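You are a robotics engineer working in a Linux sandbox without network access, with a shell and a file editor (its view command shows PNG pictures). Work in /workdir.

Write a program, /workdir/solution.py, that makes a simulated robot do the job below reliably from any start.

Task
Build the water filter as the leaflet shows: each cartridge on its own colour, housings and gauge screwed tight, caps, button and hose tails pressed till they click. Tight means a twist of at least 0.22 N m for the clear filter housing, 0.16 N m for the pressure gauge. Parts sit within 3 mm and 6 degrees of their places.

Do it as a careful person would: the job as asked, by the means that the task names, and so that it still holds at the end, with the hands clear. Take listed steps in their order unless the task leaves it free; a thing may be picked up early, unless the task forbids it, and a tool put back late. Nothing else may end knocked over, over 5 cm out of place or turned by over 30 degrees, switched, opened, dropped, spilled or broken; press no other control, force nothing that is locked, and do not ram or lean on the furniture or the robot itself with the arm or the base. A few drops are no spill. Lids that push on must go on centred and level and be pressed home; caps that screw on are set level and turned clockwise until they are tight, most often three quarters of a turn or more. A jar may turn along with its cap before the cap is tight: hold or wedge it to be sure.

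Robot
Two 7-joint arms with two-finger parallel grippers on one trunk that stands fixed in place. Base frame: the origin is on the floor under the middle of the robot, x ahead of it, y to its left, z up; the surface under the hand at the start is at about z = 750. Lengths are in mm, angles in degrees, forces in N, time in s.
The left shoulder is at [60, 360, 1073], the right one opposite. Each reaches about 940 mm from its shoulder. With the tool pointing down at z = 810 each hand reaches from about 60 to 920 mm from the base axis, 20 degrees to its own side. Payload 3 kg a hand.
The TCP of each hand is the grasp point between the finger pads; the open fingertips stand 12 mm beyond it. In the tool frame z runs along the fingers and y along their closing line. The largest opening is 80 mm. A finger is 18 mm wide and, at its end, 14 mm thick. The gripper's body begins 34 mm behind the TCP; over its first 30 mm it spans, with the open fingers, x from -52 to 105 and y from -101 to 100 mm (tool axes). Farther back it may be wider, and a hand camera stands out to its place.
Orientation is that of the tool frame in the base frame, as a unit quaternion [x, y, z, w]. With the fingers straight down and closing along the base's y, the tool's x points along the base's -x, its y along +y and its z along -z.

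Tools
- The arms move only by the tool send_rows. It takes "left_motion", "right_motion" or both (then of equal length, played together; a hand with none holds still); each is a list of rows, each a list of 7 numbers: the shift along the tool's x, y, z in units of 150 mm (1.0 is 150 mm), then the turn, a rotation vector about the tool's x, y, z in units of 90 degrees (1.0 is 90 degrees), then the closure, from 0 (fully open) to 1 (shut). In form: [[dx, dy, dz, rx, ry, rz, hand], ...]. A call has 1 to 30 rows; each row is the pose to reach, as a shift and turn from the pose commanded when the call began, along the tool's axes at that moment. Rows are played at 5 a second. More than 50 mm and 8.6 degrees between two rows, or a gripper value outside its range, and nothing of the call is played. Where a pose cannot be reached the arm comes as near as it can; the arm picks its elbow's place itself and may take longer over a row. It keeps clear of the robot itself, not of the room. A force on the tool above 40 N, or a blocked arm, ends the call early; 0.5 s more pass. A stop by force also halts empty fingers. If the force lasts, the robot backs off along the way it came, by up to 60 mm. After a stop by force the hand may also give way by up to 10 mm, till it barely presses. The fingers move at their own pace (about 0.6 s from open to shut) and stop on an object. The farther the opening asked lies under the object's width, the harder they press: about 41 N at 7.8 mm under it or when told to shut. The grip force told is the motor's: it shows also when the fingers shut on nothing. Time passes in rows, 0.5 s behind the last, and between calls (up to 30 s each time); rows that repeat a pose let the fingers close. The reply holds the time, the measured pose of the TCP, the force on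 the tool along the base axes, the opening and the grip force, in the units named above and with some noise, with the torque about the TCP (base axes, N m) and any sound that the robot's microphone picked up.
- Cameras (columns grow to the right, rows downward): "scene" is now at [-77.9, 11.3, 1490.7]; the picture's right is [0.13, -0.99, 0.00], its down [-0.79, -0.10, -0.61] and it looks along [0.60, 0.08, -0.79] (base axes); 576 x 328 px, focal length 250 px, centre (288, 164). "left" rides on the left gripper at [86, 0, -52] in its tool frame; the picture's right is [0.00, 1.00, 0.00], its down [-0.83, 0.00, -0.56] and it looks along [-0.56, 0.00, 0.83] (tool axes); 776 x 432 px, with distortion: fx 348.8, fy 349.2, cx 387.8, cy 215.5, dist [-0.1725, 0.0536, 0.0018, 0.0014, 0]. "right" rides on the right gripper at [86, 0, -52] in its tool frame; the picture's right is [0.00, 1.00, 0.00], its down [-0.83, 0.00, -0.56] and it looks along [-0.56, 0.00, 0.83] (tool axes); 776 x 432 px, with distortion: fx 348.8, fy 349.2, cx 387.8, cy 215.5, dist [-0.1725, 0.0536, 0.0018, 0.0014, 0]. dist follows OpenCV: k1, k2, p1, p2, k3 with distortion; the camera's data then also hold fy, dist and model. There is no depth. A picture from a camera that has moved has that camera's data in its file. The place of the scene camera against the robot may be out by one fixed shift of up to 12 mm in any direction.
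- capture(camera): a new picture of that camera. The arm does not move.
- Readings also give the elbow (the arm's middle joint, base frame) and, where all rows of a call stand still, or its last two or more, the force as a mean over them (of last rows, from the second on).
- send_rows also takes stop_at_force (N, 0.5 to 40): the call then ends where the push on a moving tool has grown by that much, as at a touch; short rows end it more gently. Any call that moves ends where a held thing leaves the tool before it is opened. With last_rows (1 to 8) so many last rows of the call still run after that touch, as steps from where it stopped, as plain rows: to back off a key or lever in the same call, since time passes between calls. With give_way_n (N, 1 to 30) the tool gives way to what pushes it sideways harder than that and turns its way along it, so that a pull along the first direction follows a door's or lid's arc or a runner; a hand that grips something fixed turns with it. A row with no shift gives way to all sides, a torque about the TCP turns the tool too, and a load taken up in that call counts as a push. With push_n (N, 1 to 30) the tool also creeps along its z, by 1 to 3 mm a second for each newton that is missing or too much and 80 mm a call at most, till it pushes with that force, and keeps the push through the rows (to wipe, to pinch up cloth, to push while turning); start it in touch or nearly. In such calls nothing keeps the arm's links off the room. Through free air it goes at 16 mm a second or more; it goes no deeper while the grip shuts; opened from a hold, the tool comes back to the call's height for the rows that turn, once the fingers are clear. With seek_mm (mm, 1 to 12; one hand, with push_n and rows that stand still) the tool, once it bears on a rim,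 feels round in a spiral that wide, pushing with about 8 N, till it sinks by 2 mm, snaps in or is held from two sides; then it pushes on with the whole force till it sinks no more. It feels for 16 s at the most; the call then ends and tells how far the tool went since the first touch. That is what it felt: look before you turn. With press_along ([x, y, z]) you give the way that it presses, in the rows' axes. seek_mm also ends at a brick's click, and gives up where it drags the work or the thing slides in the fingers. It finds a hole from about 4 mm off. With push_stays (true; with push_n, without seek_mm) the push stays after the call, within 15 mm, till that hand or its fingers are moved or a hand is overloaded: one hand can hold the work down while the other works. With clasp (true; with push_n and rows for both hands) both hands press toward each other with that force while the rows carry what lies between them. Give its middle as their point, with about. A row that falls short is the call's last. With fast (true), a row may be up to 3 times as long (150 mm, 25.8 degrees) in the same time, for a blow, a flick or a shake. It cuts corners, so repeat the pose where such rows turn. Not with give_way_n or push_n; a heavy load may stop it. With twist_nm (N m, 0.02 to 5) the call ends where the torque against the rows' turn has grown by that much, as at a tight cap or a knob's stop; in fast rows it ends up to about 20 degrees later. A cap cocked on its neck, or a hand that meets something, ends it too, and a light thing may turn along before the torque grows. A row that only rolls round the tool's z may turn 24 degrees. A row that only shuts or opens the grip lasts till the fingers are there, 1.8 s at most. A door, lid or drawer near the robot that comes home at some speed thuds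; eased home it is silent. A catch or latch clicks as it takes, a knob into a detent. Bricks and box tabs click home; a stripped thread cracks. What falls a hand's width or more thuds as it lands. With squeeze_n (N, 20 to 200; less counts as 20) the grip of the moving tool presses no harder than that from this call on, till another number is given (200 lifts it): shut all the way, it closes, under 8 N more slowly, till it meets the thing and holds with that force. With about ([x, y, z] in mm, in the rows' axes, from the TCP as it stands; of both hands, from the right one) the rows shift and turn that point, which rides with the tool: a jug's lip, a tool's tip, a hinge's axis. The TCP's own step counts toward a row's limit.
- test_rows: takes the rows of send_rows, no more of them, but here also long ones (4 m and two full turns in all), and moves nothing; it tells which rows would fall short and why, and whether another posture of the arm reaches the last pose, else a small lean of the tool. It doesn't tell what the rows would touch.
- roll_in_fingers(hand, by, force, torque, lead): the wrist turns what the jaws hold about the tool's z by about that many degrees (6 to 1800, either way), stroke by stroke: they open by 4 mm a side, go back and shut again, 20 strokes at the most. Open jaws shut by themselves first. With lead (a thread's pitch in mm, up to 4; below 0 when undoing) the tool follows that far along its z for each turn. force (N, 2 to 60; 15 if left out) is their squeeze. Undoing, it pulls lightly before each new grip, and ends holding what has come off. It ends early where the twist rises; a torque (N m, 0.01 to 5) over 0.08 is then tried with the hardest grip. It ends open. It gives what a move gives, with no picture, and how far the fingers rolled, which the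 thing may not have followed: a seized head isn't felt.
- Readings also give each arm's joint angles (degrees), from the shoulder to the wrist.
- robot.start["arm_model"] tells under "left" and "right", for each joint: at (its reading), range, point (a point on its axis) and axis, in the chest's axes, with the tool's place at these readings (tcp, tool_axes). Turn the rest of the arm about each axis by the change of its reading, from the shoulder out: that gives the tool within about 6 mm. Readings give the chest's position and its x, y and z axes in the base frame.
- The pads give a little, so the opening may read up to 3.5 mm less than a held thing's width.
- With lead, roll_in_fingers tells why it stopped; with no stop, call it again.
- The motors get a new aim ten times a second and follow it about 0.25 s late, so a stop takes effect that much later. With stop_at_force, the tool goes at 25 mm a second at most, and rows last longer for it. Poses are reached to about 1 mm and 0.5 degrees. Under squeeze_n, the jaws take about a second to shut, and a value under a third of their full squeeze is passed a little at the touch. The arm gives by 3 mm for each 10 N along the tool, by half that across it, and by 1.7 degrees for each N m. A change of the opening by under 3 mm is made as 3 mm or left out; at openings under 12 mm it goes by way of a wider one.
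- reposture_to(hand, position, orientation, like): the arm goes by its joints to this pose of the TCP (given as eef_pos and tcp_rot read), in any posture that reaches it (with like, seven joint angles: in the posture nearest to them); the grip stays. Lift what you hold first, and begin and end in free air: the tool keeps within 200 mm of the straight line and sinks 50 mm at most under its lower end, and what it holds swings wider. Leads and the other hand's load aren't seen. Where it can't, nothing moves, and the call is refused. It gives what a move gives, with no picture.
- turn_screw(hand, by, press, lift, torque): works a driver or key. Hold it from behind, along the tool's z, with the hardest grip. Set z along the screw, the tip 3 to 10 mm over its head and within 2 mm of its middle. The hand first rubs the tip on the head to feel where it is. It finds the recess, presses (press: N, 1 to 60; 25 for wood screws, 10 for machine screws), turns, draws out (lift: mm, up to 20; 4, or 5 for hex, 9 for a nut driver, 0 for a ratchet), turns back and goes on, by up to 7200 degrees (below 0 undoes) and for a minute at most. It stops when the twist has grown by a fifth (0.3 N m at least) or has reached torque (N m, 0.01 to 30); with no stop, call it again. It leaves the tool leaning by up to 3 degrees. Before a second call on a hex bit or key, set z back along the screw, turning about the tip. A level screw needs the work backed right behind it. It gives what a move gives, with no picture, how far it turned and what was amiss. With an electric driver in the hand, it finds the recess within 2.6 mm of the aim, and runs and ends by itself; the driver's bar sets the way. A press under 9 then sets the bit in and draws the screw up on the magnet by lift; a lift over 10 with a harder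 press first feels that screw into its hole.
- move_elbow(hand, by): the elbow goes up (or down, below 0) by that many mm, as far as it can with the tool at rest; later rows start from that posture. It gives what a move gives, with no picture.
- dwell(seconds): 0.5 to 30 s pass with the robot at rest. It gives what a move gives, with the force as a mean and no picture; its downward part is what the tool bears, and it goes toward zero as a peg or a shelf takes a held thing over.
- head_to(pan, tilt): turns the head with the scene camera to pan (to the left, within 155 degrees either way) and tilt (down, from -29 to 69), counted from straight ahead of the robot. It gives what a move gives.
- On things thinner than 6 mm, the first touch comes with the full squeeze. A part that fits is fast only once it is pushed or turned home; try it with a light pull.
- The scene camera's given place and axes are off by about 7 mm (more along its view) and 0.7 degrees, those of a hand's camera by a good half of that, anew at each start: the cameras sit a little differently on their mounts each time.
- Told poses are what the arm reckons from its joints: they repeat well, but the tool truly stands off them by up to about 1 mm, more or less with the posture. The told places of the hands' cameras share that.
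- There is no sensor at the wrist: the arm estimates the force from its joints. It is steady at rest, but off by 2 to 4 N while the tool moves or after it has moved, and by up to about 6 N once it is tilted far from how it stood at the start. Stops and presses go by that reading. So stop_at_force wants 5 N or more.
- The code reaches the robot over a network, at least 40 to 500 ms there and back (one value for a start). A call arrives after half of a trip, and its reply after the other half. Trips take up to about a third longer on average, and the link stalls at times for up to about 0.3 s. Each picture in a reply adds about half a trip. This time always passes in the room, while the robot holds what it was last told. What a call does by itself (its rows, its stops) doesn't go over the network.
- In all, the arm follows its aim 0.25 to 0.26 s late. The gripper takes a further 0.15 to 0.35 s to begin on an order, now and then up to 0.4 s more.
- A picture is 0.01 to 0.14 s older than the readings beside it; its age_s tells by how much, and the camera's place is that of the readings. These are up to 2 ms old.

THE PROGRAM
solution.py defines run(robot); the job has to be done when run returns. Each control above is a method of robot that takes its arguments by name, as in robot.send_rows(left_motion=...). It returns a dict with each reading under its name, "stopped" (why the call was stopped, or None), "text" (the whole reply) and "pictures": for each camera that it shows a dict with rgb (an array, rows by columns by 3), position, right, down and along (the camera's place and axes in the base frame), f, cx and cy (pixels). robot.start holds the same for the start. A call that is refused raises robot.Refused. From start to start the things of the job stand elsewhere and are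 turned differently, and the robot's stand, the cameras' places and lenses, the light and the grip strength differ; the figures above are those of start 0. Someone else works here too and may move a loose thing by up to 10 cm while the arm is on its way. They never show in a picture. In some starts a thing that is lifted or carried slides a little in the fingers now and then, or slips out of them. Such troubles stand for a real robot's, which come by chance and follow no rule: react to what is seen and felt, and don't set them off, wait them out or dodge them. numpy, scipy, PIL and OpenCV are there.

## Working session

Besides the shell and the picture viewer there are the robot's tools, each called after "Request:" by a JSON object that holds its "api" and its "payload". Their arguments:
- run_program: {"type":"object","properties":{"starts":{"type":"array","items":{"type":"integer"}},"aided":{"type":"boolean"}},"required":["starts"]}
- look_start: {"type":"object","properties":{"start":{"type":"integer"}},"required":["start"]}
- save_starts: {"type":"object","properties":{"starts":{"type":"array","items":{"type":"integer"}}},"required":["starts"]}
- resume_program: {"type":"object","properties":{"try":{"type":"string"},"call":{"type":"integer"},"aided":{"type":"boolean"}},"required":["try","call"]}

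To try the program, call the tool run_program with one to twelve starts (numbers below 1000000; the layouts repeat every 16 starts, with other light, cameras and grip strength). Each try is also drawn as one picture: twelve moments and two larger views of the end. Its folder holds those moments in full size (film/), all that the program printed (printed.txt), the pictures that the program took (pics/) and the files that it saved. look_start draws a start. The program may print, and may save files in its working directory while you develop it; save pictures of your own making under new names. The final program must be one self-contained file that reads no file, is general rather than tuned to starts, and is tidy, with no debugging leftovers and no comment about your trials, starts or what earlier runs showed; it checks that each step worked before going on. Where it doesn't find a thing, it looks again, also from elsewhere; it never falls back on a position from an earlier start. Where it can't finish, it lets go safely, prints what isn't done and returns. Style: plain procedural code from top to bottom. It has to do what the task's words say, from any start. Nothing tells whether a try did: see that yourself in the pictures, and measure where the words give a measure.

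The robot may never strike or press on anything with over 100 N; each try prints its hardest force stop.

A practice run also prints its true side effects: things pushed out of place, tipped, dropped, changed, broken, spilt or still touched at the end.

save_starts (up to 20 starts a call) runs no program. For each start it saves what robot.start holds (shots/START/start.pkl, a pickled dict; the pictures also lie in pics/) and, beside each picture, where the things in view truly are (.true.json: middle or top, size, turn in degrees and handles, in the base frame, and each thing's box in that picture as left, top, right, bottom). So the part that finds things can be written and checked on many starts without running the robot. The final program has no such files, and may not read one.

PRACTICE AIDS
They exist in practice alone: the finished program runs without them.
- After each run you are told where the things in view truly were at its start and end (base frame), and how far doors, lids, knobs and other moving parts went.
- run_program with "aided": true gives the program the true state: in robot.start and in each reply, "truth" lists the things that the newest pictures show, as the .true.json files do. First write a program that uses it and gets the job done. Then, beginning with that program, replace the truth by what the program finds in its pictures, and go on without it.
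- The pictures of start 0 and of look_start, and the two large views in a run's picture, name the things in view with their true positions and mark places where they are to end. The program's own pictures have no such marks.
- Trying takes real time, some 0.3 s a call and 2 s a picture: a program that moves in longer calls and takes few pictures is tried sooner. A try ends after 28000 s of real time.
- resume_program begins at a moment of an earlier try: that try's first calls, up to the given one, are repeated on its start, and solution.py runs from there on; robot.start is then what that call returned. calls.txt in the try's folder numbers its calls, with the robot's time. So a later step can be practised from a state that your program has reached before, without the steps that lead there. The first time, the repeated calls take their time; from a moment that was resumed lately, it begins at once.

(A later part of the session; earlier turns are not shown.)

```bash
cd /workdir; cat src/k_mount.py src/l_run.py src/dev.py
```

```text
# ---------------------------------------------------------------- mounting parts

# Heights of a part's foot over the base's bottom: seated, surely entered on its seat, and clear of all under it.
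SEATS = {"button": (30.5, 36.5, 72), "tail": (30.5, 36.5, 72), "gauge": (30.5, 37.7, 72), "ring": (30.3, 45, 90),
         "cap": (145, 149.5, 180), "housing": (35, 47.5, 175), **{colour: (46, 62.5, 92) for colour in COLOURS}}
CLICKS = ("button", "tail", "cap")
# Threads: pitch (mm), the usual turn till tight (degrees), and the twist to end with (N m).
THREADS = {"gauge": (1.25, 1450, 0.28), "housing": (3.0, 1080, 0.34)}


def seat_line():
    """The line on which this step's part goes home: its point at the level of the base's bottom, and its direction."""
    kind, place = S["step"]
    follow()
    if kind == "cap":
        cartridge = things_of(place)[0]
        return cartridge["p"] - cartridge["rot"][:, 2] * BOSS_TOP, cartridge["rot"][:, 2]
    return S["base"]["p"] + S["base"]["rot"] @ (*{**PEGS, **BOSSES}[place], 0), S["base"]["rot"][:, 2]


def foot_height(part):
    point, axis = seat_line()
    return float((part["p"] - point) @ axis)


def seat_taken():
    """The part, not yet fast, that has entered on this step's seat."""
    kind, (point, axis) = S["step"][0], seat_line()
    (seat, entered, _), slack = SEATS[kind], 4 * (kind == "ring")
    return next((part for part in things_of(kind) if part["on"] != "base" and seat - 8 < foot_height(part) < entered + 2 + slack
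                 and np.linalg.norm(np.cross(part["p"] - point, axis)) < 4 + slack and tilt_of(part) < 30), None)


def put_home(part, higher=0.0):
    point, axis = seat_line()
    part.update(p=point + axis * (SEATS[part["kind"]][0] + higher), rot=swing(UP, axis))


def see_on_seat(part, views):
    """Fit a part on this step's seat, at home, higher up or, if it is a ring, hanging aslant. Tells whether it is there."""
    kind, axis = part["kind"], seat_line()[1]
    put_home(part)
    starts = [(part["p"] + axis * z, part["rot"]) for z in np.arange(5, SEATS[kind][1] - SEATS[kind][0] + 2, 5)]
    starts += [(part["p"] + axis * 8, turn(heading(yaw), 17) @ part["rot"]) for yaw in YAWS[::4] if kind == "ring"]
    return refit(part, views, (0.8, 0.8, 2, 3, 3, 0.1), starts=starts, least=0.3, reaches=(6, 4, 3, 2))


def find_on_seat(views):
    part = new_thing(S["step"][0], np.zeros(3), np.eye(3))
    put_home(part)
    if see_on_seat(part, best_views(part, views)):
        S["things"].append(part)


def over_seat(local, height, rot):
    """The tool's pose, near this attitude, that holds a part on its seat's line at this height."""
    point, axis = seat_line()
    rot = swing(rot @ local[1][:, 2], axis) @ rot
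    return point + axis * height - rot @ local[0], rot


def mounting(hand):
    """The cheapest attitude for this hand at the seat. For a thread it is the start of a stroke of so many degrees."""
    kind = S["step"][0]
    local, (seat, _, clear) = held(hand)["local"] if held(hand) else (UP * END_GRIP[kind][1], DOWN), SEATS[kind]
    p, rot = (np.array(column) for column in zip(*(over_seat(local, seat + 14 * (kind == "ring"), tool_down(yaw)) for yaw in YAWS)))
    cost, blocker = rate(hand, p, rot, [], obstacles([held(hand), seat_taken()]), clear - seat)
    plans = []
    for steps in (9, 7, 5, 3) if kind in THREADS else (0,):
        for first in range(len(YAWS)):
            worst = max(range(first - steps, first + 1), key=lambda k: cost[k])
            effort = angle_of(rot[first] @ tool_pose(hand)[1].T) / 120 + (30 / steps if steps else 0)
            plans.append(dict(hand=hand, cost=cost[worst] + effort, blocker=blocker[worst], rot=tool_down(YAWS[first]), stroke=15.0 * steps))
    return min(plans, key=lambda plan: plan["cost"])


def sight(hand):
    """Look where the seat is and how the part sits in the fingers."""
    (kind, place), view = S["step"], look(hand)
    if not refit(S["base"], [view], (3, 3, 0.3, 0.2, 0.2, 1.5), least=0.23, reaches=(12, 8, 5, 3, 2)):
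        raise Trouble("the base is not where it was")
    follow()
    if kind == "cap":
        refit(things_of(place)[0], [view], (1, 1, 0.3, 0.7, 0.7, 0.1))
        attach(things_of(place)[0], "base")
    if held(hand):
        check_hold(hand, view, (0.7, 0.7, 1, 3, 3, 0.3) if kind == "ring" else (0.7, 0.3, 1.5, 0.2, 1.5, 0.2))
    return view


def push(hand, force, **options):
    send(hand, [aimed_pose(hand)] * 5, push_n=force, **options)


def lay_ring(hand, rot):
    """Drop the held ring round its boss. The inner finger keeps wide of the spigot till the last moment."""
    ring, (_, entered, clear) = held(hand), SEATS["ring"]
    at = lambda height, wide: over_seat((ring["local"][0] * (1, wide, 0) + UP * 15.5, DOWN), height, rot)
    travel(hand, *at(clear, 1.17))
    for pose in ((entered + 7, 1.17), (entered, 1)):
        sight(hand)
        if feel_to(hand, *at(*pose)) > 3:
            raise Trouble("the ring meets something on its way down")
    note_height(ring)  #DEV


def engage(hand, rot):
    """Bring the held part over its seat and onto it. If it lands on the rim, feel for the way in."""
    part = held(hand)
    seat, entered, clear = SEATS[part["kind"]]
    travel(hand, *over_seat(part["local"], clear, rot))
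    sight(hand)
    if feel_to(hand, *over_seat(part["local"], entered + 9, rot)) > 8:
        raise Trouble(f"the {part['kind']} meets something on its way down")
    for _ in range(3):
        sight(hand)
        feel_to(hand, *over_seat(part["local"], seat, rot), step=2)
        note_height(part)  #DEV
        if foot_height(part) > entered:
            push(hand, 9, seek_mm=4)
            note_height(part)  #DEV
        if foot_height(part) <= entered or S["clicked"]:
            return
        back_off(hand, 10)
    raise Trouble(f"the {part['kind']} does not go onto its seat")


def regrip(hand, part, rot, level):
    """Bring the open fingers square to a part that stands on its seat at this height, and shut them."""
    width, height = END_GRIP[part["kind"]]
    move(hand, *over_seat((UP * height, DOWN), level, rot))
    put_home(part, level - SEATS[part["kind"]][0])
    seize(hand, part, width)


def press(hand, rot):
    """Press the held part home till it clicks; a cartridge has no click. A new hold takes the side load off it."""
    part = held(hand)
    seat = SEATS[part["kind"]][0]
    for forces in ((9, 15), (15, 22, 27, 32)):
        if len(forces) > 2:
            loosen(hand, 9)
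            regrip(hand, part, rot, max(foot_height(part), seat + 1))
        for force in forces:
            push(hand, force)
            note_height(part)  #DEV
            if S["clicked"] or part["kind"] in COLOURS and foot_height(part) < seat + 2:
                return


def turned(pose, point, axis, degrees):
    """The pose turned clockwise about a line."""
    spin = turn(axis, -degrees)
    return point + spin @ (pose[0] - point), spin @ pose[1]


def screw(hand, rot, stroke):
    """Turn the held part down its thread stroke by stroke, then tighten it in small steps to a measured twist."""
    part, (point, axis) = held(hand), seat_line()
    kind = part["kind"]
    (pitch, usual, tight), width, seat = THREADS[kind], END_GRIP[kind][0], SEATS[kind][0]
    level, total, snug = min(foot_height(part), seat + pitch * usual / 360), 0.0, False
    twist = lambda: reading(hand, "ft_torque") @ axis
    while total < 1.7 * usual:
        start, free = aimed_pose(hand), twist()
        stopped = False
        if snug:
            for angle in np.arange(2, min(stroke, 41), 2):
                send(hand, [turned((start[0] - 2 * axis, start[1]), point, axis, angle)])
                if twist() - free > tight + 0.1:
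                    break
        else:
            stopped = send(hand, [turned(start, point, axis, angle) for angle in np.arange(7.5, stroke + 1, 7.5)], push_n=6, twist_nm=0.45)
        went, loaded = (rotvec(start[1].T @ tool_pose(hand)[1])[2] + 90) % 360 - 90, twist()
        total += max(went, 20)
        level = max(level - pitch * went / 360, foot_height(part), seat)
        part["on"] = None
        grip(hand, width + 12)
        say("stroke", kind, "went", went, "total", total, "level", level, foot_height(part), "snug", snug, "twist", loaded - twist(), loaded - free)  #DEV
        if snug and loaded - twist() > tight:
            return
        snug = loaded - twist() > 0.1 if snug else stopped
        send_rows(hand, [((0, 0, -4), (0, 0, -angle), width + 12) for angle in np.linspace(0, went, int(abs(went) / 23) + 2)])
        regrip(hand, part, rot, level)
    raise Trouble(f"the {kind} does not get tight")


def seated(part):
    """Whether the part, as it was last seen, sits at its place."""
    point, axis = seat_line()
    say("seated", part["kind"], part["p"] - point - axis * SEATS[part["kind"]][0], angle_between(part["rot"][:, 2], axis))  #DEV
    return np.linalg.norm(part["p"] - point - axis * SEATS[part["kind"]][0]) < 3 and angle_between(part["rot"][:, 2], axis) < 6


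def flatten_ring(hand, ring):
    """Press a ring that hangs on its boss down with both fingertips."""
    point, axis = seat_line()
    slope = (ring["rot"][:, 2] - axis) * (1, 1, 0)
    rots = np.array([tool_down(yaw) for yaw in YAWS])
    p = np.tile(point + axis * (SLAB + 17.5), (len(rots), 1))
    cost = rate(hand, p, rots, [], obstacles([ring]))[0] - 20 * np.abs(rots[:, :, 1] @ unit(slope)) + angle_of(rots @ tool_pose(hand)[1].T) / 90
    S["gap"][hand] = 47.5
    travel(hand, p[0] + UP * 40, rots[cost.argmin()])
    feel_to(hand, p[0], rots[cost.argmin()], step=3)
    back_off(hand, HOVER)


def fasten(part, plan):
    """Bring a part that is on its seat home, take the hand away and check the result."""
    hand, kind = plan["hand"], part["kind"]
    if kind in THREADS:
        screw(hand, plan["rot"], plan["stroke"])
        back_off(hand, HOVER)
    elif held(hand):
        if kind != "ring":
            press(hand, plan["rot"])
        let_go(hand)
    if kind in CLICKS:
        if not S["clicked"]:
            raise Trouble(f"the {kind} does not click")
    else:
        for attempt in range(3):
            if not see_on_seat(part, [sight(hand)]):
                forget(part)
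                raise Trouble(f"the {kind} is not seen on its seat")
            if seated(part):
                break
            if kind != "ring" or attempt == 2:
                raise Trouble(f"the {kind} does not sit at its place")
            flatten_ring(hand, part)
    if kind not in COLOURS:
        put_home(part)
    attach(part, "base")


def mount(hand):
    """Mount the held part."""
    part, plan = held(hand), mounting(hand)
    if plan["cost"] >= BLOCKED:
        raise Trouble(f"the hand has no room at the seat of the {part['kind']}")
    park(OTHER[hand])
    S["clicked"] = False
    (lay_ring if part["kind"] == "ring" else engage)(hand, plan["rot"])
    fasten(part, plan)


def finish(part, plan):
    """Take a new hold of a part that is already on its seat, and bring it home."""
    hand, (width, height) = plan["hand"], END_GRIP[part["kind"]]
    park(OTHER[hand])
    S["gap"][hand] = width + 15
    at = lambda higher: over_seat((UP * height, DOWN), max(foot_height(part), SEATS[part["kind"]][0]) + higher, plan["rot"])
    travel(hand, *at(HOVER))
    if part["kind"] != "ring":
        see_on_seat(part, [sight(hand)])
        if feel_to(hand, *at(0)) > 4:
            raise Trouble(f"the fingers do not get down beside the {part['kind']}")
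        seize(hand, part, width)
    fasten(part, plan)


# ---------------------------------------------------------------- the job

# The leaflet's steps in their order: the kind of part and its place on the base.
STEPS = ([("button", "button"), ("tail", "in"), ("tail", "out"), ("gauge", "gauge")] + [("ring", colour) for colour in COLOURS]
         + [(colour, colour) for colour in COLOURS] + [(kind, colour) for kind in ("cap", "housing") for colour in COLOURS])


def next_move(kind, mounts):
    """The plan for the next part to take: one of this kind, or a thing that is in its way."""
    best, afterwards = min(mounts.values(), key=lambda plan: plan["cost"]), {}
    detour = best["cost"] + 30
    for hand in HANDS:
        afterwards.update({(hand, "end"): min(mounts[hand]["cost"], detour), (hand, "other"): detour + 10,
                           (hand, "side"): 5 + min(mounts[OTHER[hand]]["cost"], detour)})
    plan = min((best_grasp(part, afterwards) for part in things_of(kind) if not part["on"]), key=lambda plan: plan["cost"])
    plan["mount"] = plan["use"] != "other" and mounts[plan["hand"] if plan["use"] == "end" else OTHER[plan["hand"]]]["cost"] <= detour
    plan["blocker"] = best["blocker"] or plan["blocker"]
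    for _ in range(3):
        if plan["blocker"] and plan["cost"] < np.inf:
            plan = dict(best_grasp(plan["blocker"], {(hand, "other"): 10 for hand in HANDS}), mount=False)
    if plan["blocker"] or plan["cost"] == np.inf:
        raise Trouble(f"no hand can get at the {plan['part']['kind']}")
    return plan


def free_hands():
    """Leave a held part on its seat if it has entered there, else put it on the bench, and get the hands clear."""
    for hand in (S["busy"], OTHER[S["busy"]]):
        if held(hand) and reading(hand, "opening") < 2:
            forget(held(hand))
        p, rot = aimed_pose(hand)
        if held(hand) and held(hand) is seat_taken():
            let_go(hand)
        elif p[2] < (900 if held(hand) else 1100):
            pull_free(hand, line((p, rot), (p + 50 * (UP if held(hand) else -rot[:, 2]), rot), 5))
    for hand in HANDS:
        if held(hand):
            park(OTHER[hand])
            check_hold(hand, look(hand), (1.5, 0.5, 2, 0.5, 5, 0.5))
            set_down(hand)


def recover():
    """After trouble: get the hands free, and look round where it happened."""
    spot, S["spot"] = tool_pose(S["busy"])[0] if S["spot"] is None else S["spot"], None
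    free_hands()
    look_round(spot)


def install(kind):
    """Do one step of the leaflet, clearing the way, standing the part up and starting again as often as need be."""
    trouble, failures = None, 0
    for _ in range(20):
        try:
            if trouble:
                trouble = None
                recover()
            if not things_of("base") or all(part["on"] for part in things_of(kind)):
                take_stock(overview(20 * failures), BENCH)
            if not things_of("base") or all(part["on"] for part in things_of(kind)):
                raise Trouble(f"the {kind if things_of('base') else 'base'} is not to be seen")
            mounts = {hand: mounting(hand) for hand in HANDS}
            best = min(mounts.values(), key=lambda plan: plan["cost"])
            if seat_taken() and best["cost"] < BLOCKED:
                say(f"PLAN #{DEV['n']} finish", S["step"])  #DEV
                return finish(seat_taken(), best)
            plan = next_move(kind, mounts)
            note_plan(plan)  #DEV
            if pick(plan):
                hand = hand_over(plan["hand"]) if plan["use"] == "side" else plan["hand"]
                if plan["mount"]:
                    return mount(hand)
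                set_down(hand, for_both=plan["part"]["kind"] == kind)
        except Trouble as error:
            trouble, failures = error, failures + 1
            note_trouble(error)  #DEV
            if failures > 7:
                raise
            print(f"Trying again because {error}.")
    raise Trouble(f"the {kind} could not be brought to its seat")


def wind_up():
    """Put down what is still held and take both hands clear."""
    try:
        if any(held(hand) for hand in HANDS):
            free_hands()
        for hand in (S["busy"], OTHER[S["busy"]]):
            park(hand)
    except Trouble as trouble:
        print(f"The hands could not be taken clear: {trouble}.")


def run(robot):
    begin(robot)
    left = list(STEPS)
    try:
        first_survey()
        while left:
            S["step"] = left[0]
            install(left[0][0])
            left.pop(0)
        print("The water filter is built.")
    except Trouble as trouble:
        print(f"Stopped because {trouble}. Not done:", ", ".join(f"{kind} ({place})" for kind, place in left))
    wind_up()

# ---- development helpers (not in the final file)
import time, pickle, os, traceback
DEV = dict(n=0, log=None, pics=[], t0=time.time(), truth=[], cpu=0)
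def say(*a):
    if DEV["log"] is None: DEV["log"] = open("log.txt", "w")
    print(*[np.round(x, 1).tolist() if isinstance(x, np.ndarray) else round(float(x), 2) if isinstance(x, float) else x for x in a], file=DEV["log"], flush=True)
def trace_call(name, arguments, r):
    DEV["n"] += 1
    if name == "capture":
        h = arguments["camera"]; DEV["truth"] = r.get("truth") or []
        pic = dict(r["pictures"][h]); pic["rgb"] = cv2.imencode(".png", pic["rgb"], [cv2.IMWRITE_PNG_COMPRESSION, 1])[1]
        os.makedirs("cap", exist_ok=True)
        pickle.dump(dict(n=DEV["n"], cam=h, pic=pic, truth=r.get("truth"), r={k: v for k, v in S["reading"].items() if k not in ("pictures", "text", "truth", "arm_model")},
                         S={k: S.get(k) for k in ("things", "base", "fix", "gain", "mount", "leaflet", "fixtures", "gap", "arms", "chest", "step", "lost", "failed")}), open(f"cap/{DEV['n']}.pkl", "wb"))
        say(f"#{DEV['n']} capture {h}"); return
    extra = [l for l in r["text"].split("\n") if not l.startswith(("left_", "right_", "clock", "chest", "head", "right joints", "left joints", "stops so far", "stopped in row"))]
    hs = [h for h in HANDS if arguments.get("hand") == h or h + "_motion" in arguments]
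    opt = {k: v for k, v in arguments.items() if k not in ("left_motion", "right_motion", "hand", "position", "orientation", "like")}
    s = f"#{DEV['n']} {name[:3]} t={r.get('clock')} rt={time.time()-DEV['t0']:.0f} " + " ".join(f"{k[:5]}={v}" for k, v in opt.items())
    for h in hs:
        if h + "_eef_pos" in r: s += f" {h[0].upper()}{len(arguments.get(h+'_motion',''))} {r[h+'_eef_pos']} F{r[h+'_force']} T{r[h+'_ft_torque'][2]} o{r[h+'_opening']} q3={r[h+'_joint angles'][2]:.0f} q7={r[h+'_joint angles'][6]:.0f}"
    say(s.replace(", ", " "), "STOP " + r["stopped"].replace("the commanded pose", "cp").replace("the force on the tool", "F").replace(" (the readings are from after the stop)", "").replace("stopped in ", "")[:110] if r["stopped"] else "", *extra)
TRUE_NAMES = {"base": "filter base", "ring": "sealing ring", "white": "white sed", "black": "black carbon", "orange": "orange resin", "tail": "hose tail", "button": "button", "gauge": "gauge", "cap": "end cap", "housing": "housing"}
def true_error(thing):
    c = [t for t in DEV["truth"] if TRUE_NAMES.get(thing["kind"], "?") in t["name"]]
    if not c: return ""
    m = thing["p"] + thing["rot"][:, 2] * {"base": 33, "gauge": 14.5, "cap": 7, "button": 8.5}.get(thing["kind"], height_of(thing["kind"]) / 2)
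    t = min(c, key=lambda t: np.linalg.norm(m - t["centre"]))
    return f"ERR{(m - t['centre']).round(1).tolist()} tilt {tilt_of(thing):.0f}/{t.get('tilt')}".replace(", ", " ")
def note_fit(thing, before, tries):
    say("  fit", thing["kind"], thing["on"] or "", f"{thing['score']:.2f}/{thing['evidence']:.0f}", "moved", thing["p"] - before[0], f"{angle_between(thing['rot'][:,2], before[1][:,2]):.1f}d",
        *([f"{t['evidence']:.0f}" for t in tries] if len(tries) > 1 else []), true_error(thing))
def note_stock():
    say("STOCK", "; ".join(f"{t['kind']}{middle(t).round().astype(int).tolist()}t{tilt_of(t):.0f}s{t.get('score',0):.2f}".replace(", ", " ") for t in S["things"] if not t["on"] and t["kind"] != "pin"),
        "MISSING", {k: n - len(things_of(k)) for k, n in WANTED.items() if n != len(things_of(k))})
def note_height(part):
    say("  height", part["kind"], foot_height(part), "aside", part["p"] - seat_line()[0] - seat_line()[1] * foot_height(part), "clicked", S["clicked"])
def note_plan(plan):
    kind, place = S["step"]
    say(f"PLAN #{DEV['n']} t={S['reading']['clock']} {kind}>{place}:", plan["hand"], plan["use"], plan["part"]["kind"], middle(plan["part"]).round(), f"tilt {tilt_of(plan['part']):.0f} cost {plan['cost']:.0f}", "mount" if plan["mount"] else "STAGE")
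def note_trouble(error):
    say(f"TROUBLE #{DEV['n']}", error)
_run = run
ONLY = {}
def run(robot):
    cv2.setNumThreads(1)
    pickle.dump({k: v for k, v in robot.start.items() if k not in ("text", "pictures")}, open("start.pkl", "wb"))
    k = int(os.getcwd().split("start")[-1].split("_")[0]) if "start" in os.getcwd() else -1
    if k in ONLY: STEPS[:] = [s for s in STEPS if any(s[0] == w or (w == "cart" and s[0] in COLOURS) for w in ONLY[k].split())]
    try: _run(robot)
    except Exception: say("CRASH", traceback.format_exc()); print("CRASH")
    if "room" in S: pickle.dump({k: S[k] for k in ("room", "floor")}, open("maps.pkl", "wb"))
    say("END", S["reading"]["clock"], "cpu", time.process_time())
```

```bash
cd /workdir; cp -r src src_021; cat t18.py t31.py ld.py sub.py rep.sh lg.sh
```

```text
# kinematic dry run of the planner on saved layouts
from ld import *
import ld
G=vars(ld)
def dry(run):
    V,T,d=loadt(run);H=survey_of(run,V);out=[]
    for t in S['things']: t['on']=None
    S.update(base=things_of('base')[0],busy='left',clicked=False,spot=None,fixtures=[],failed=[],lost=set(),step=None)
    for t in S['things']:
        if t['kind']!='pin': settle(t,best_views(t,H))
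    map_bench(H)
    R={};st=dict(rows=0,calls=0,)
    def put(h,p,rot,q):
        R[h+'_eef_pos']=p;R[h+'_tcp_rot']=Rotation.from_matrix(rot).as_quat();R[h+'_joint angles']=q;R[h+'_force']=np.zeros(3);R[h+'_ft_torque']=np.zeros(3)
    for h in HANDS:
        p=np.array([300,520*SIDE[h],1120.]);put(h,p,DOWN,postures(h,p,DOWN)[0][0]);R[h+'_opening']=80
    S['reading']=R;S['aim']={}
    def call(name,**a):
        st['calls']+=1
        if name=='reposture_to':
            out.append('J');put(a['hand'],np.array(a['position']),Rotation.from_quat(a['orientation']).as_matrix(),np.array(a['like']));return dict(stopped=None)
        h=[h for h in HANDS if h+'_motion' in a][0];p0,r0=tool_pose(h);q=reading(h,'joint angles');last=(p0,r0)
        assert len(a[h+'_motion'])<=30
        for row in a[h+'_motion']:
            st['rows']+=1;p=p0+r0@np.array(row[:3])*150;r=r0@from_rotvec(np.array(row[3:6])*90)
            assert np.linalg.norm(p-last[0])<50 and (angle_of(r@last[1].T)<8.6 or abs(row[3])+abs(row[4])==0),(np.linalg.norm(p-last[0]),angle_of(r@last[1].T));last=(p,r)
            
            if st['rows']%2 and row is not a[h+'_motion'][-1]: continue
            q,room=inverse(h,p,r,q,rounds=10);q=q[0];ok=np.linalg.norm(forward(h,q)[0][0]-p)<3 and angle_of(forward(h,q)[1][0]@r.T)<2;room=np.array([1 if ok else -1])
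        if room[0]<0: out.append(f"SHORT{p.round()}{q.round()}");p,r=[x[0] for x in forward(h,q)[:2]]
        if os.environ.get("V"): print(h,len(a[h+"_motion"]),p.round(),q.round(),room.round())
        put(h,p,r,q);R[h+'_opening']=max(S['gap'][h],R.get('w'+h,3) if S['gap'][h]==0 else 0);return dict(stopped=None)
    sz=G['seize0']=G.get('seize0',G['seize'])
    def seize(h,part,w,slack=0): R['w'+h]=w; sz(h,part,w)
    def see_on_seat(part,views): put_home(part);return True
    def press(h,rot): S['clicked']=True
    def screw(h,rot,stroke): out.append(f'stroke{stroke:.0f}');held(h)['on']=None
    def note_plan(plan):
        out.append(('\n   ' if not plan['mount'] and 0 else '')+f"{plan['part']['kind']}:{plan['hand'][0].upper()}{plan['use'][0]}{plan['cost']:.0f}"+('' if plan['mount'] else '*'))
    def nt(e): out.append(f'TROUBLE({e})'); raise KeyError
    nop=lambda *a,**k:True
    G.update(call=call,look=lambda h:follow(),confirm=nop,check_hold=nop,refit=nop,sight=nop,seize=seize,see_on_seat=see_on_seat,screw=screw,press=press,say=nop,note_plan=note_plan,note_trouble=nt,note_height=nop)
    t0=time.process_time()
    for kind,place in STEPS:
        if all(t['on'] for t in things_of(kind)): out.append('no-'+kind);continue
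        try: S['step']=(kind,place);install(kind)
        except (KeyError,Trouble):
            for h in HANDS:
                if held(h): forget(held(h))
            if kind in COLOURS: break
    print(int(run.split('t')[-1])%16,' '.join(out),st,f'cpu {time.process_time()-t0:.0f}',flush=True)
if __name__=='__main__':
    runs=sum([NEW if a=='new' else OLD if a=='old' else [r for r in NEW+OLD if r.endswith('t'+a)] for a in sys.argv[1:]],[])
    if len(runs)==1: dry(runs[0])
    else: pmap(dry,runs)
# t31.py start.. : redo the first survey offline
from ld import *
def survey_views(s):
    log=open(rundir(s)+'/log.txt').read().split('STOCK')[0]
    ns=[int(l[1:].split()[0]) for l in log.split('\n') if 'capture' in l]
    capture(s,[n for n in caps(s) if n>ns[-1]][0]); keep=dict(S)
    V=[capture(s,n,False) for n in ns]
    T={}
    for v in V:
        for t in v['truth']: T[(t['name'],tuple(np.round(np.array(t['centre'])/8)))]=t
    return V,list(T.values())
NM={"base": "filter base", "ring": "sealing ring", "white": "white sed", "black": "black carbon", "orange": "orange resin", "tail": "hose tail", "button": "button", "gauge": "gauge", "cap": "end cap", "housing": "housing"}
if __name__=='__main__':
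    s=sys.argv[1];V,T=survey_views(s)
    S['things']=[t for t in S['things'] if t['kind']!='housing']
    find(V,BENCH,'housing',3)
    for t in S['tried']: print(middle(t).round(),round(tilt_of(t)),round(t['score'],2),round(t['evidence']),[v['n'] for v in best_views(t,V)])
    print([(t['centre'],t['yaw'],t.get('tilt')) for t in T if 'housing' in t['name']])
    t=max([t for t in S['tried'] if np.linalg.norm(middle(t)[:2]-[322,340])<60],key=lambda t:t['evidence'])
    sheet([crop(v,[t]) for v in best_views(t,V)],2)
import os;os.environ['OMP_NUM_THREADS']=os.environ['OPENBLAS_NUM_THREADS']='1'
import pickle,time,sys,glob
exec(''.join(open(f).read() for f in sorted(glob.glob('/workdir/src/[a-y]_*.py'))))
cv2.setNumThreads(0);np.set_printoptions(precision=2,suppress=True,linewidth=170)
def say(*a): print(*[round(x,2) if isinstance(x,float) else x for x in a])
MOUNT=(np.array([86.4,0,-52.1]),np.array([[0,1,0],[-.827,0,-.5622],[-.5622,0,.827]]).T)
def load(run):
    d=pickle.load(open(glob.glob(f'/workdir/runs/{run}')[-1]+'/pics.pkl','rb'))
    st=d['start']
    S.clear()
    S.update(reading=st,aim={},gap={h:80. for h in HANDS},chest=np.array(st['chest position']),arms={h:{k:np.array(v) for k,v in st['arm_model'][h].items()} for h in HANDS},fix={},gain={},things=[],leaflet=[],lost=set(),failed=[],mount={h:MOUNT for h in HANDS})
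    for h in HANDS: S['arms'][h]['axis']=unit(S['arms'][h]['axis'])
    V=[];T={}
    for e in d['pics']:
        S['reading']=e['r']
        v=make_view(e['pic'],e['cam'] if e['cam']!='scene' else None);v['n']=e['n'];v['r']=e['r'];V.append(v)
        for t in e['truth'] or []: T[(t['name'],tuple(t['centre']))]=t
    return V,list(T.values()),d
import os
def survey_of(run,V): return [v for v in V if v['hand'] and v['gap']>70][:10 if run[:3]=='006' else 14]
def loadc(run):
    V,T,d=load(run);f='/workdir/v/fix_'+run.replace('*','')+'.pkl'
    if os.path.exists(f): S['fix'],S['pts']=pickle.load(open(f,'rb'))
    else:
        S['pts']=calibrate(survey_of(run,V));pickle.dump((S['fix'],S['pts']),open(f,'wb'))
    for v in V:
        if v['hand']: correct(v,S['fix'][v['hand']])
    return V,T,d
KN={'blue':'base','red':'ring','white':'white','black':'black','orange':'orange','brass':'tail','yellow':'button','pressure':'gauge','green':'cap','clear':'housing'}
def truth_things(T):
    out=[]
    for t in T:
        k=KN.get(t['name'].split()[0])
        if k is None or not any(w in t['name'] for w in('filter','seal','cartr','tail','button','gauge','end cap')) or 'board' in t['name']: continue
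        h=66 if k=='base' else height_of(k)
        th=new_thing(k,np.array(t['centre'])-[0,0,h/2],turn(UP,t['yaw']+(90 if k=='base' else 0)-0));th['t']=t
        if k=='base': th['rot']=turn(UP,t['yaw'])
        out.append(th)
    return out
exec(open('/workdir/ov.py').read())

NEW=[f'017_start{n}' for n in (96,97,98,100,102,103,109,111)]
OLD=[f'006_start{n}' for n in range(48,64)]
def loadt(run):
    V,T,d=loadc(run);S['things'],S['gain']=pickle.load(open(f'/workdir/v/things_{run}.pkl','rb'));find_leaflet(S['pts']);return V,T,d
def tilt(t): return angle_between(t['rot'][:,2],UP)
def true_of(g,TT):
    c=[t for t in TT if t['kind']==g['kind']]
    return min(c,key=lambda t:np.linalg.norm(np.array(t['t']['centre'])-middle(g)))['t'] if c else None
def pmap(f,L):
    import multiprocessing as mp
    with mp.Pool(2) as p: return p.map(f,L,1)

def rundir(s): return sorted(glob.glob(f'/workdir/runs/*_start{s}/cap' if '_' not in str(s) else f'/workdir/runs/{s}/cap'))[-1][:-4]
def capture(s,n,state=True):
    """view of capture n of start s, with S as it was then"""
    d=pickle.load(open(f'{rundir(s)}/cap/{n}.pkl','rb'))
    if state: S.update(d['S']); S.update(aim={},busy=d['cam'],clicked=False,spot=None);S['lost']=S.get('lost') or set();S['failed']=S.get('failed') or []
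    keep=S.get('reading'); S['reading']=d['r']
    d['pic']['rgb']=cv2.imdecode(d['pic']['rgb'],1)
    v=make_view(d['pic'],d['cam']);v['n']=n;v['truth']=d['truth'] or [];v['r']=d['r']
    if not state and keep: S['reading']=keep
    return v
def caps(s): return sorted(int(os.path.basename(f)[:-4]) for f in glob.glob(f'{rundir(s)}/cap/*.pkl'))
def nearest(kind,p): return min(things_of(kind),key=lambda t:np.linalg.norm(middle(t)-p))
def true_near(v,thing):
    nm={"base": "filter base", "ring": "sealing ring", "white": "white sed", "black": "black carbon", "orange": "orange resin", "tail": "hose tail", "button": "button", "gauge": "gauge", "cap": "end cap", "housing": "housing"}[thing['kind']]
    c=[t for t in v['truth'] if nm in t['name']]
    return min(c,key=lambda t:np.linalg.norm(middle(thing)-t['centre'])) if c else None
note_fit=note_stock=note_height=note_plan=note_trouble=lambda *a:None
def sub(f,a,b,n=1):
    s=open('/workdir/src/'+f).read(); assert s.count(a)>=1,(f,a); open('/workdir/src/'+f,'w').write(s.replace(a,b) if n==0 else s.replace(a,b,n))
#!/bin/bash
# rep.sh RUN : troubles etc. of a batch
for d in /workdir/runs/$1_start*; do k=${d##*start}; echo "== $k (L$((k%16))) $(grep -h ^END $d/log.txt) $(tail -1 $d/printed.txt | cut -c1-100)"
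grep -h "^TROUBLE\|CRASH\|^PLAN.*finish" $d/log.txt | cut -c1-150; grep -h "^STOCK" $d/log.txt | grep -o "MISSING {.\+}" | sort | uniq -c
grep -h "^stroke" $d/log.txt | grep "snug True" | awk '{printf "%s %s %s; ", substr($2,1,1),$6,$13}'; echo "staged $(grep -c STAGE $d/log.txt)"; grep "40 N\|heard: thud\|crack\|out of reach" $d/log.txt | sed -E 's/ rt=[0-9]+//; s/, /,/g; s/F\[.*q7=-?[0-9]+//' | cut -c1-130; done
#!/bin/bash
# lg.sh run from to : log lines between call numbers, shortened
f=$(ls /workdir/runs/*_start$1/log.txt | tail -1)
awk -v a=$2 -v b=$3 '/^#/{n=substr($1,2)+0} n>=a&&n<=b' $f | grep -v "capture\|fit pin" | sed -E 's/ rt=[0-9]+//; s/, /,/g; s/ q3=-?[0-9]+//; s/ sen / /' | cut -c1-${4:-190}
```

```bash
cd /workdir; cat runs/02[01]_start*/log.txt | grep -o "STOP .*" | sed -E 's/[0-9.]+/N/g' | cut -c1-150 | sort | uniq -c | sort -rn | head -20; cat ov.py | head -40; grep -h "blocked" runs/021_start191/log.txt | cut -c1-300
```

```text
     76 STOP row N (right hand): F changed by as much as was asked; cp now lies on the row's line, as far along as the tool
     57 STOP row N (left hand): F changed by as much as was asked; cp now lies on the row's line, as far along as the tool 
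     40 STOP row N (right hand): F changed by as much as was asked; cp now lies on the row's line, as far along as the too
     32 STOP row N (right hand): the torque grew by the amount asked; cp is now the measured one
     26 STOP row N (left hand): the torque grew by the amount asked; cp is now the measured one
     19 STOP row N (left hand): F changed by as much as was asked; cp now lies on the row's line, as far along as the tool
     16 STOP row N (left hand): the arm was blocked (hand on something outside); cp is now the measured one the left wrist leant on something, up to N N harde
     10 STOP row N (right hand): F passed its limit at N N; cp is now the measured one
      5 STOP row N (right hand): the held thing left the tool; cp is now the measured one
      5 STOP row N (left hand): it sank and bears again, or is held from two sides; cp is now the measured one the left tool went since the first touch: [-N, 
      2 STOP row N (right hand): it sank and bears again, or is held from two sides; cp is now the measured one the right tool went since the first touch: [-N
      2 STOP row N (left hand): it sank and bears again, or is held from two sides; cp is now the measured one the left tool went since the first touch: [N, N
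      2 STOP row N (left hand): F changed by as much as was asked (hand on the other arm); cp now lies on the row's line, 
      1 STOP row N (right hand): it sank and bears again, or is held from two sides; cp is now the measured one the right tool went since the first touch: [N,
      1 STOP row N (right hand): F changed by as much as was asked (hand on the other arm); cp now lies on the row's line,
      1 STOP row N (left hand): the arm was blocked; cp is now the measured one the left wrist leant on something, up to N N hardest press of base, trunk or a
      1 STOP row N (left hand): F passed its limit at N N; cp is now the measured one the left wrist leant on something, up to N N
      1 STOP row N (left hand): F passed its limit at N N; cp is now the measured one heard: snap
# overlay helper: crops round things with the model's visible edges
def crop(view,group,size=230,draw=True,margin=1.15,txt='',span=None,up=True):
    th=group[0];c=middle(th);far=np.linalg.norm(c-view['eye'])
    r=span or (150 if th['kind']=='base' else np.hypot(height_of(th['kind'])/2,max(t[2] for t in SHAPES[th['kind']])))*margin
    # re-projected virtual pinhole camera looking straight at the thing
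    z=unit(c-view['eye']); x=np.cross(z,UP) if abs(z[2])<.995 else view['axes'][:,0]; A=frame(z,x)
    g=(np.arange(size)-size/2+.5)/size*2*r; X,Y=np.meshgrid(g,g)
    P=c+X[...,None]*A[:,0]+Y[...,None]*A[:,1]
    px=project(view,P).astype(np.float32)
    im=cv2.remap(view['rgb'],px,None,cv2.INTER_CUBIC)
    im=(255*(im/255.)**.75).astype(np.uint8)[...,::-1].copy()
    if draw:
        try:
            pts,nor,col,sh=outline(view,th,others(th,view))
            q=(pts-view['eye'])@A; uv=q[:,:2]/q[:,2:]*far/(2*r)*size+size/2-.5
            for u,k in zip(uv,sh): cv2.circle(im,(int(u[0]*16),int(u[1]*16)),12,(255,255,0) if k else (255,0,255),-1,cv2.LINE_AA,4)
        except Exception as e: print(e)
    cv2.putText(im,txt or f"{th['kind']} {far:.0f}",(2,11),0,.38,(0,255,255),1)
    return im
def sheet(ims,cols,f='v/a.png'):
    ims=list(ims)
    while len(ims)%cols: ims.append(np.zeros_like(ims[0]))
    cv2.imwrite('/workdir/'+f,np.vstack([np.hstack(ims[i:i+cols]) for i in range(0,len(ims),cols)]))
def diag(view,th,size=320,margin=1.3,txt=''):
    """overlay: green = found edge, red = not found; short line to the measured edge"""
    im=crop(view,[th],size,draw=False,margin=margin,txt=txt or f"{th['kind']} {th.get('score',0):.2f}/{th.get('evidence',0):.0f}")
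    c=middle(th);far=np.linalg.norm(c-view['eye']);r=150 if th['kind']=='base' else np.hypot(height_of(th['kind'])/2,max(t[2] for t in SHAPES[th['kind']]))*margin
    z=unit(c-view['eye']); x=np.cross(z,UP) if abs(z[2])<.995 else view['axes'][:,0]; A=frame(z,x)
    pts,nor,col,sh=outline(view,th,others(th,view))
    if not len(pts): return im
    out,scale,worth=measure(view,pts,nor,col,sh,2)
    def uv(P): q=(P-view['eye'])@A; return q[:,:2]/q[:,2:]*far/(2*r)*size+size/2-.5
    for a,b,w,k in zip(uv(pts),uv(pts+nor*out[:,None]),worth,sh):
        w=min(w*1.3,1);colr=(255*int(k),int(255*w),int(255*(1-w)))
        cv2.circle(im,(int(a[0]*16),int(a[1]*16)),22,colr,-1,cv2.LINE_AA,4);cv2.line(im,(int(a[0]*16),int(a[1]*16)),(int(b[0]*16),int(b[1]*16)),colr,1,cv2.LINE_AA,4)
    return im
#108 sen t=256.4 rt=640  L2 [717.0 162.4 1124.5] F[1.2 -1.9 -2.7] T-0.03 o37.0 q3=36 q7=-90 STOP row 2 (left hand): the arm was blocked; cp is now the measured one the left wrist leant on something, up to 37 N hardest press of base, trunk or arm so far: 35 N
#110 sen t=258.3 rt=644  L17 [717.4 162.3 1124.5] F[0.5 -1.8 -2.6] T0.01 o37.0 q3=36 q7=-90 STOP row 4 (left hand): the arm was blocked (hand on something outside); cp is now the measured one the left wrist leant on something, up to 39 N hardest press of base, trunk or arm so far: 39 N
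#111 sen t=259.1 rt=645  L2 [716.9 162.3 1124.6] F[1.1 -1.8 -2.0] T0.01 o37.0 q3=36 q7=-90 STOP row 2 (left hand): the arm was blocked (hand on something outside); cp is now the measured one the left wrist leant on something, up to 32 N hardest press of base, trunk or arm so far: 39 N
#113 sen t=261.1 rt=650  L17 [716.8 162.3 1124.6] F[-0.1 -1.3 -1.4] T0.02 o37.0 q3=36 q7=-90 STOP row 4 (left hand): the arm was blocked (hand on something outside); cp is now the measured one the left wrist leant on something, up to 34 N hardest press of base, trunk or arm so far: 39 N
#114 sen t=261.9 rt=651  L2 [716.8 162.3 1124.6] F[0.9 -1.0 -2.2] T0.04 o37.0 q3=36 q7=-90 STOP row 2 (left hand): the arm was blocked (hand on something outside); cp is now the measured one the left wrist leant on something, up to 31 N hardest press of base, trunk or arm so far: 39 N
#116 sen t=263.9 rt=655  L17 [716.9 162.2 1124.6] F[1.2 -1.7 -1.4] T0.05 o37.0 q3=36 q7=-90 STOP row 4 (left hand): the arm was blocked (hand on something outside); cp is now the measured one the left wrist leant on something, up to 41 N hardest press of base, trunk or arm so far: 41 N
#117 sen t=264.7 rt=657  L2 [716.4 162.3 1124.8] F[0.8 -1.1 -2.3] T0.01 o37.0 q3=36 q7=-90 STOP row 2 (left hand): the arm was blocked (hand on something outside); cp is now the measured one the left wrist leant on something, up to 33 N hardest press of base, trunk or arm so far: 41 N
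#119 sen t=266.6 rt=662  L17 [716.4 162.2 1124.8] F[0.3 -0.4 -2.0] T0.02 o37.0 q3=36 q7=-90 STOP row 4 (left hand): the arm was blocked (hand on something outside); cp is now the measured one the left wrist leant on something, up to 34 N hardest press of base, trunk or arm so far: 41 N
#120 sen t=267.4 rt=663  L2 [716.3 162.2 1124.8] F[0.5 -0.3 -2.0] T0.03 o37.0 q3=36 q7=-90 STOP row 2 (left hand): the arm was blocked (hand on something outside); cp is now the measured one the left wrist leant on something, up to 33 N hardest press of base, trunk or arm so far: 41 N
#122 sen t=269.7 rt=668  L16 [716.1 162.3 1124.9] F[0.7 0.1 -2.3] T0.02 o37.0 q3=36 q7=-91 STOP row 4 (left hand): the arm was blocked (hand on something outside); cp is now the measured one the left wrist leant on something, up to 39 N hardest press of base, trunk or arm so far: 41 N
#123 sen t=270.5 rt=669  L2 [715.4 162.4 1125.0] F[-0.4 -0.2 -0.7] T0.1 o37.0 q3=36 q7=-91 STOP row 2 (left hand): the arm was blocked (hand on something outside); cp is now the measured one the left wrist leant on something, up to 42 N hardest press of base, trunk or arm so far: 41 N
#125 sen t=272.4 rt=674  L16 [715.6 162.2 1124.9] F[0.3 -0.9 -1.1] T0.11 o37.0 q3=36 q7=-91 STOP row 4 (left hand): the arm was blocked (hand on something outside); cp is now the measured one the left wrist leant on something, up to 40 N hardest press of base, trunk or arm so far: 41 N
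#126 sen t=273.2 rt=675  L2 [715.1 162.3 1125.0] F[1.3 0.0 -1.3] T0.1 o37.0 q3=36 q7=-91 STOP row 2 (left hand): the arm was blocked (hand on something outside); cp is now the measured one the left wrist leant on something, up to 36 N hardest press of base, trunk or arm so far: 41 N
#128 sen t=275.2 rt=680  L16 [715.3 162.3 1125.0] F[0.8 0.2 -1.5] T0.12 o37.0 q3=36 q7=-91 STOP row 4 (left hand): the arm was blocked (hand on something outside); cp is now the measured one the left wrist leant on something, up to 40 N hardest press of base, trunk or arm so far: 41 N
#129 sen t=276.0 rt=681  L2 [714.8 162.1 1125.2] F[0.0 -1.7 -0.9] T0.08 o37.0 q3=36 q7=-91 STOP row 2 (left hand): the arm was blocked (hand on something outside); cp is now the measured one the left wrist leant on something, up to 42 N hardest press of base, trunk or arm so far: 41 N
#131 sen t=277.9 rt=686  L16 [714.5 162.2 1125.2] F[-0.4 -0.7 -1.1] T0.14 o37.0 q3=36 q7=-91 STOP row 4 (left hand): the arm was blocked (hand on something outside); cp is now the measured one the left wrist leant on something, up to 43 N hardest press of base, trunk or arm so far: 43 N
#132 sen t=278.7 rt=688  L2 [714.1 162.3 1125.3] F[1.1 -0.5 -2.4] T0.08 o37.0 q3=36 q7=-91 STOP row 2 (left hand): the arm was blocked (hand on something outside); cp is now the measured one the left wrist leant on something, up to 35 N hardest press of base, trunk or arm so far: 43 N
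```

```bash
cd /workdir; grep -n "other arm" runs/02[01]_start*/log.txt | sed -E 's/ rt=[0-9]+//; s/, /,/g' | cut -c1-260; grep -n "passed its limit" runs/02[01]_start*/log.txt | sed -E 's/ rt=[0-9]+//; s/, /,/g; s/; cp is now.*one//' | cut -c1-220
```

```text
runs/021_start177/log.txt:152:#116 sen t=288.4 stop_=7 L16 [587.9 -88.5 943.4] F[-0.3 -0.3 -0.4] T0.03 o26.0 q3=23 q7=-79 STOP row 16 (left hand): F changed by as much as was asked (hand on the other arm); cp now lies on the row's line,
runs/021_start187/log.txt:97:#77 sen t=203.7 stop_=7 R16 [470.6 -0.8 1022.6] F[0.3 2.5 0.1] T0.01 o25.5 q3=39 q7=-65 STOP row 16 (right hand): F changed by as much as was asked (hand on the other arm); cp now lies on the row's line,
runs/021_start188/log.txt:40:#37 sen t=115.3  R11 [308.7 308.6 852.5] F[1.1 1.1 2.1] T-0.05 o33.4 q3=40 q7=-70  right hand out of reach,approached as far as the arm can: row 8 (row 8: the arm would meet the other arm; short by 20.0 mm and 2.0 degrees)
runs/021_start188/log.txt:44:#40 sen t=122.7  R10 [307.2 306.8 1055.1] F[-1.1 1.1 0.3] T-0.11 o80.2 q3=50 q7=-87  right hand out of reach,approached as far as the arm can: row 4 (row 4: the arm would meet the other arm; short by 6.0 mm and 2.0 degrees)
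runs/021_start189/log.txt:173:#133 sen t=335.0 stop_=7 L16 [449.2 -92.4 1075.7] F[0.5 -0.1 2.2] T0.18 o26.0 q3=37 q7=-52 STOP row 16 (left hand): F changed by as much as was asked (hand on the other arm); cp now lies on the row's line,
runs/020_start160/log.txt:438:#325 sen t=712.6 squee=20 R1 [419.7 -238.4 784.7] F[0.6 -0.7 3.1] T-0.2 o5.7 q3=-2 q7=76 STOP row 1 (right hand): F passed its limit at 40 N
runs/020_start166/log.txt:351:#254 sen t=592.0 squee=20 R1 [733.4 -274.1 785.2] F[2.3 0.7 1.1] T0.01 o7.2 q3=12 q7=15 STOP row 1 (right hand): F passed its limit at 40 N
runs/020_start168/log.txt:109:#82 sen t=204.1 push_=30 L5 [509.3 150.8 816.0] F[-0.9 -0.5 -0.7] T0.04 o9.7 q3=10 q7=-58 STOP row 5 (left hand): F passed its limit at 40 N heard: snap
runs/020_start168/log.txt:169:#124 sen t=300.2 push_=30 R5 [457.3 -55.1 818.5] F[0.7 -2.7 4.9] T0.1 o9.7 q3=24 q7=-63 STOP row 3 (right hand): F passed its limit at 40 N
runs/020_start168/log.txt:388:#272 sen t=608.1 squee=20 R1 [419.6 -239.2 784.8] F[1.3 1.1 2.6] T0.09 o7.6 q3=7 q7=88 STOP row 1 (right hand): F passed its limit at 40 N
runs/020_start169/log.txt:301:#227 sen t=623.4 squee=20 R1 [491.0 -176.4 784.9] F[1.8 2.0 1.0] T0.16 o9.5 q3=21 q7=43 STOP row 1 (right hand): F passed its limit at 40 N
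runs/021_start180/log.txt:340:#253 sen t=605.1 stop_=7 R16 [484.6 -175.1 784.8] F[-0.1 -0.1 -0.7] T0.01 o14.0 q3=4 q7=12 STOP row 16 (right hand): F passed its limit at 40 N
runs/021_start181/log.txt:322:#238 sen t=586.5 squee=20 R1 [466.0 -278.8 785.1] F[-1.0 -0.3 1.0] T0.06 o5.7 q3=7 q7=79 STOP row 1 (right hand): F passed its limit at 40 N
runs/021_start185/log.txt:369:#271 sen t=669.0 squee=20 R1 [415.9 -181.9 784.7] F[-2.6 0.3 1.5] T0.03 o5.4 q3=9 q7=82 STOP row 1 (right hand): F passed its limit at 40 N
runs/021_start187/log.txt:404:#290 sen t=648.0 squee=20 R1 [427.7 -425.4 784.8] F[0.9 2.6 -1.2] T-0.11 o5.3 q3=6 q7=-61 STOP row 1 (right hand): F passed its limit at 40 N
runs/021_start190/log.txt:524:#358 sen t=856.1 squee=20 R1 [458.9 -232.8 785.2] F[-0.5 -0.5 1.1] T0.04 o5.4 q3=-7 q7=56 STOP row 1 (right hand): F passed its limit at 40 N
runs/021_start191/log.txt:141:#107 sen t=255.6  L24 [719.0 162.0 1123.9] F[-0.8 -1.4 -1.1] T0.04 o37.0 q3=36 q7=-90 STOP row 13 (left hand): F passed its limit at 40 N the left wrist leant on something,up to 57 N
```

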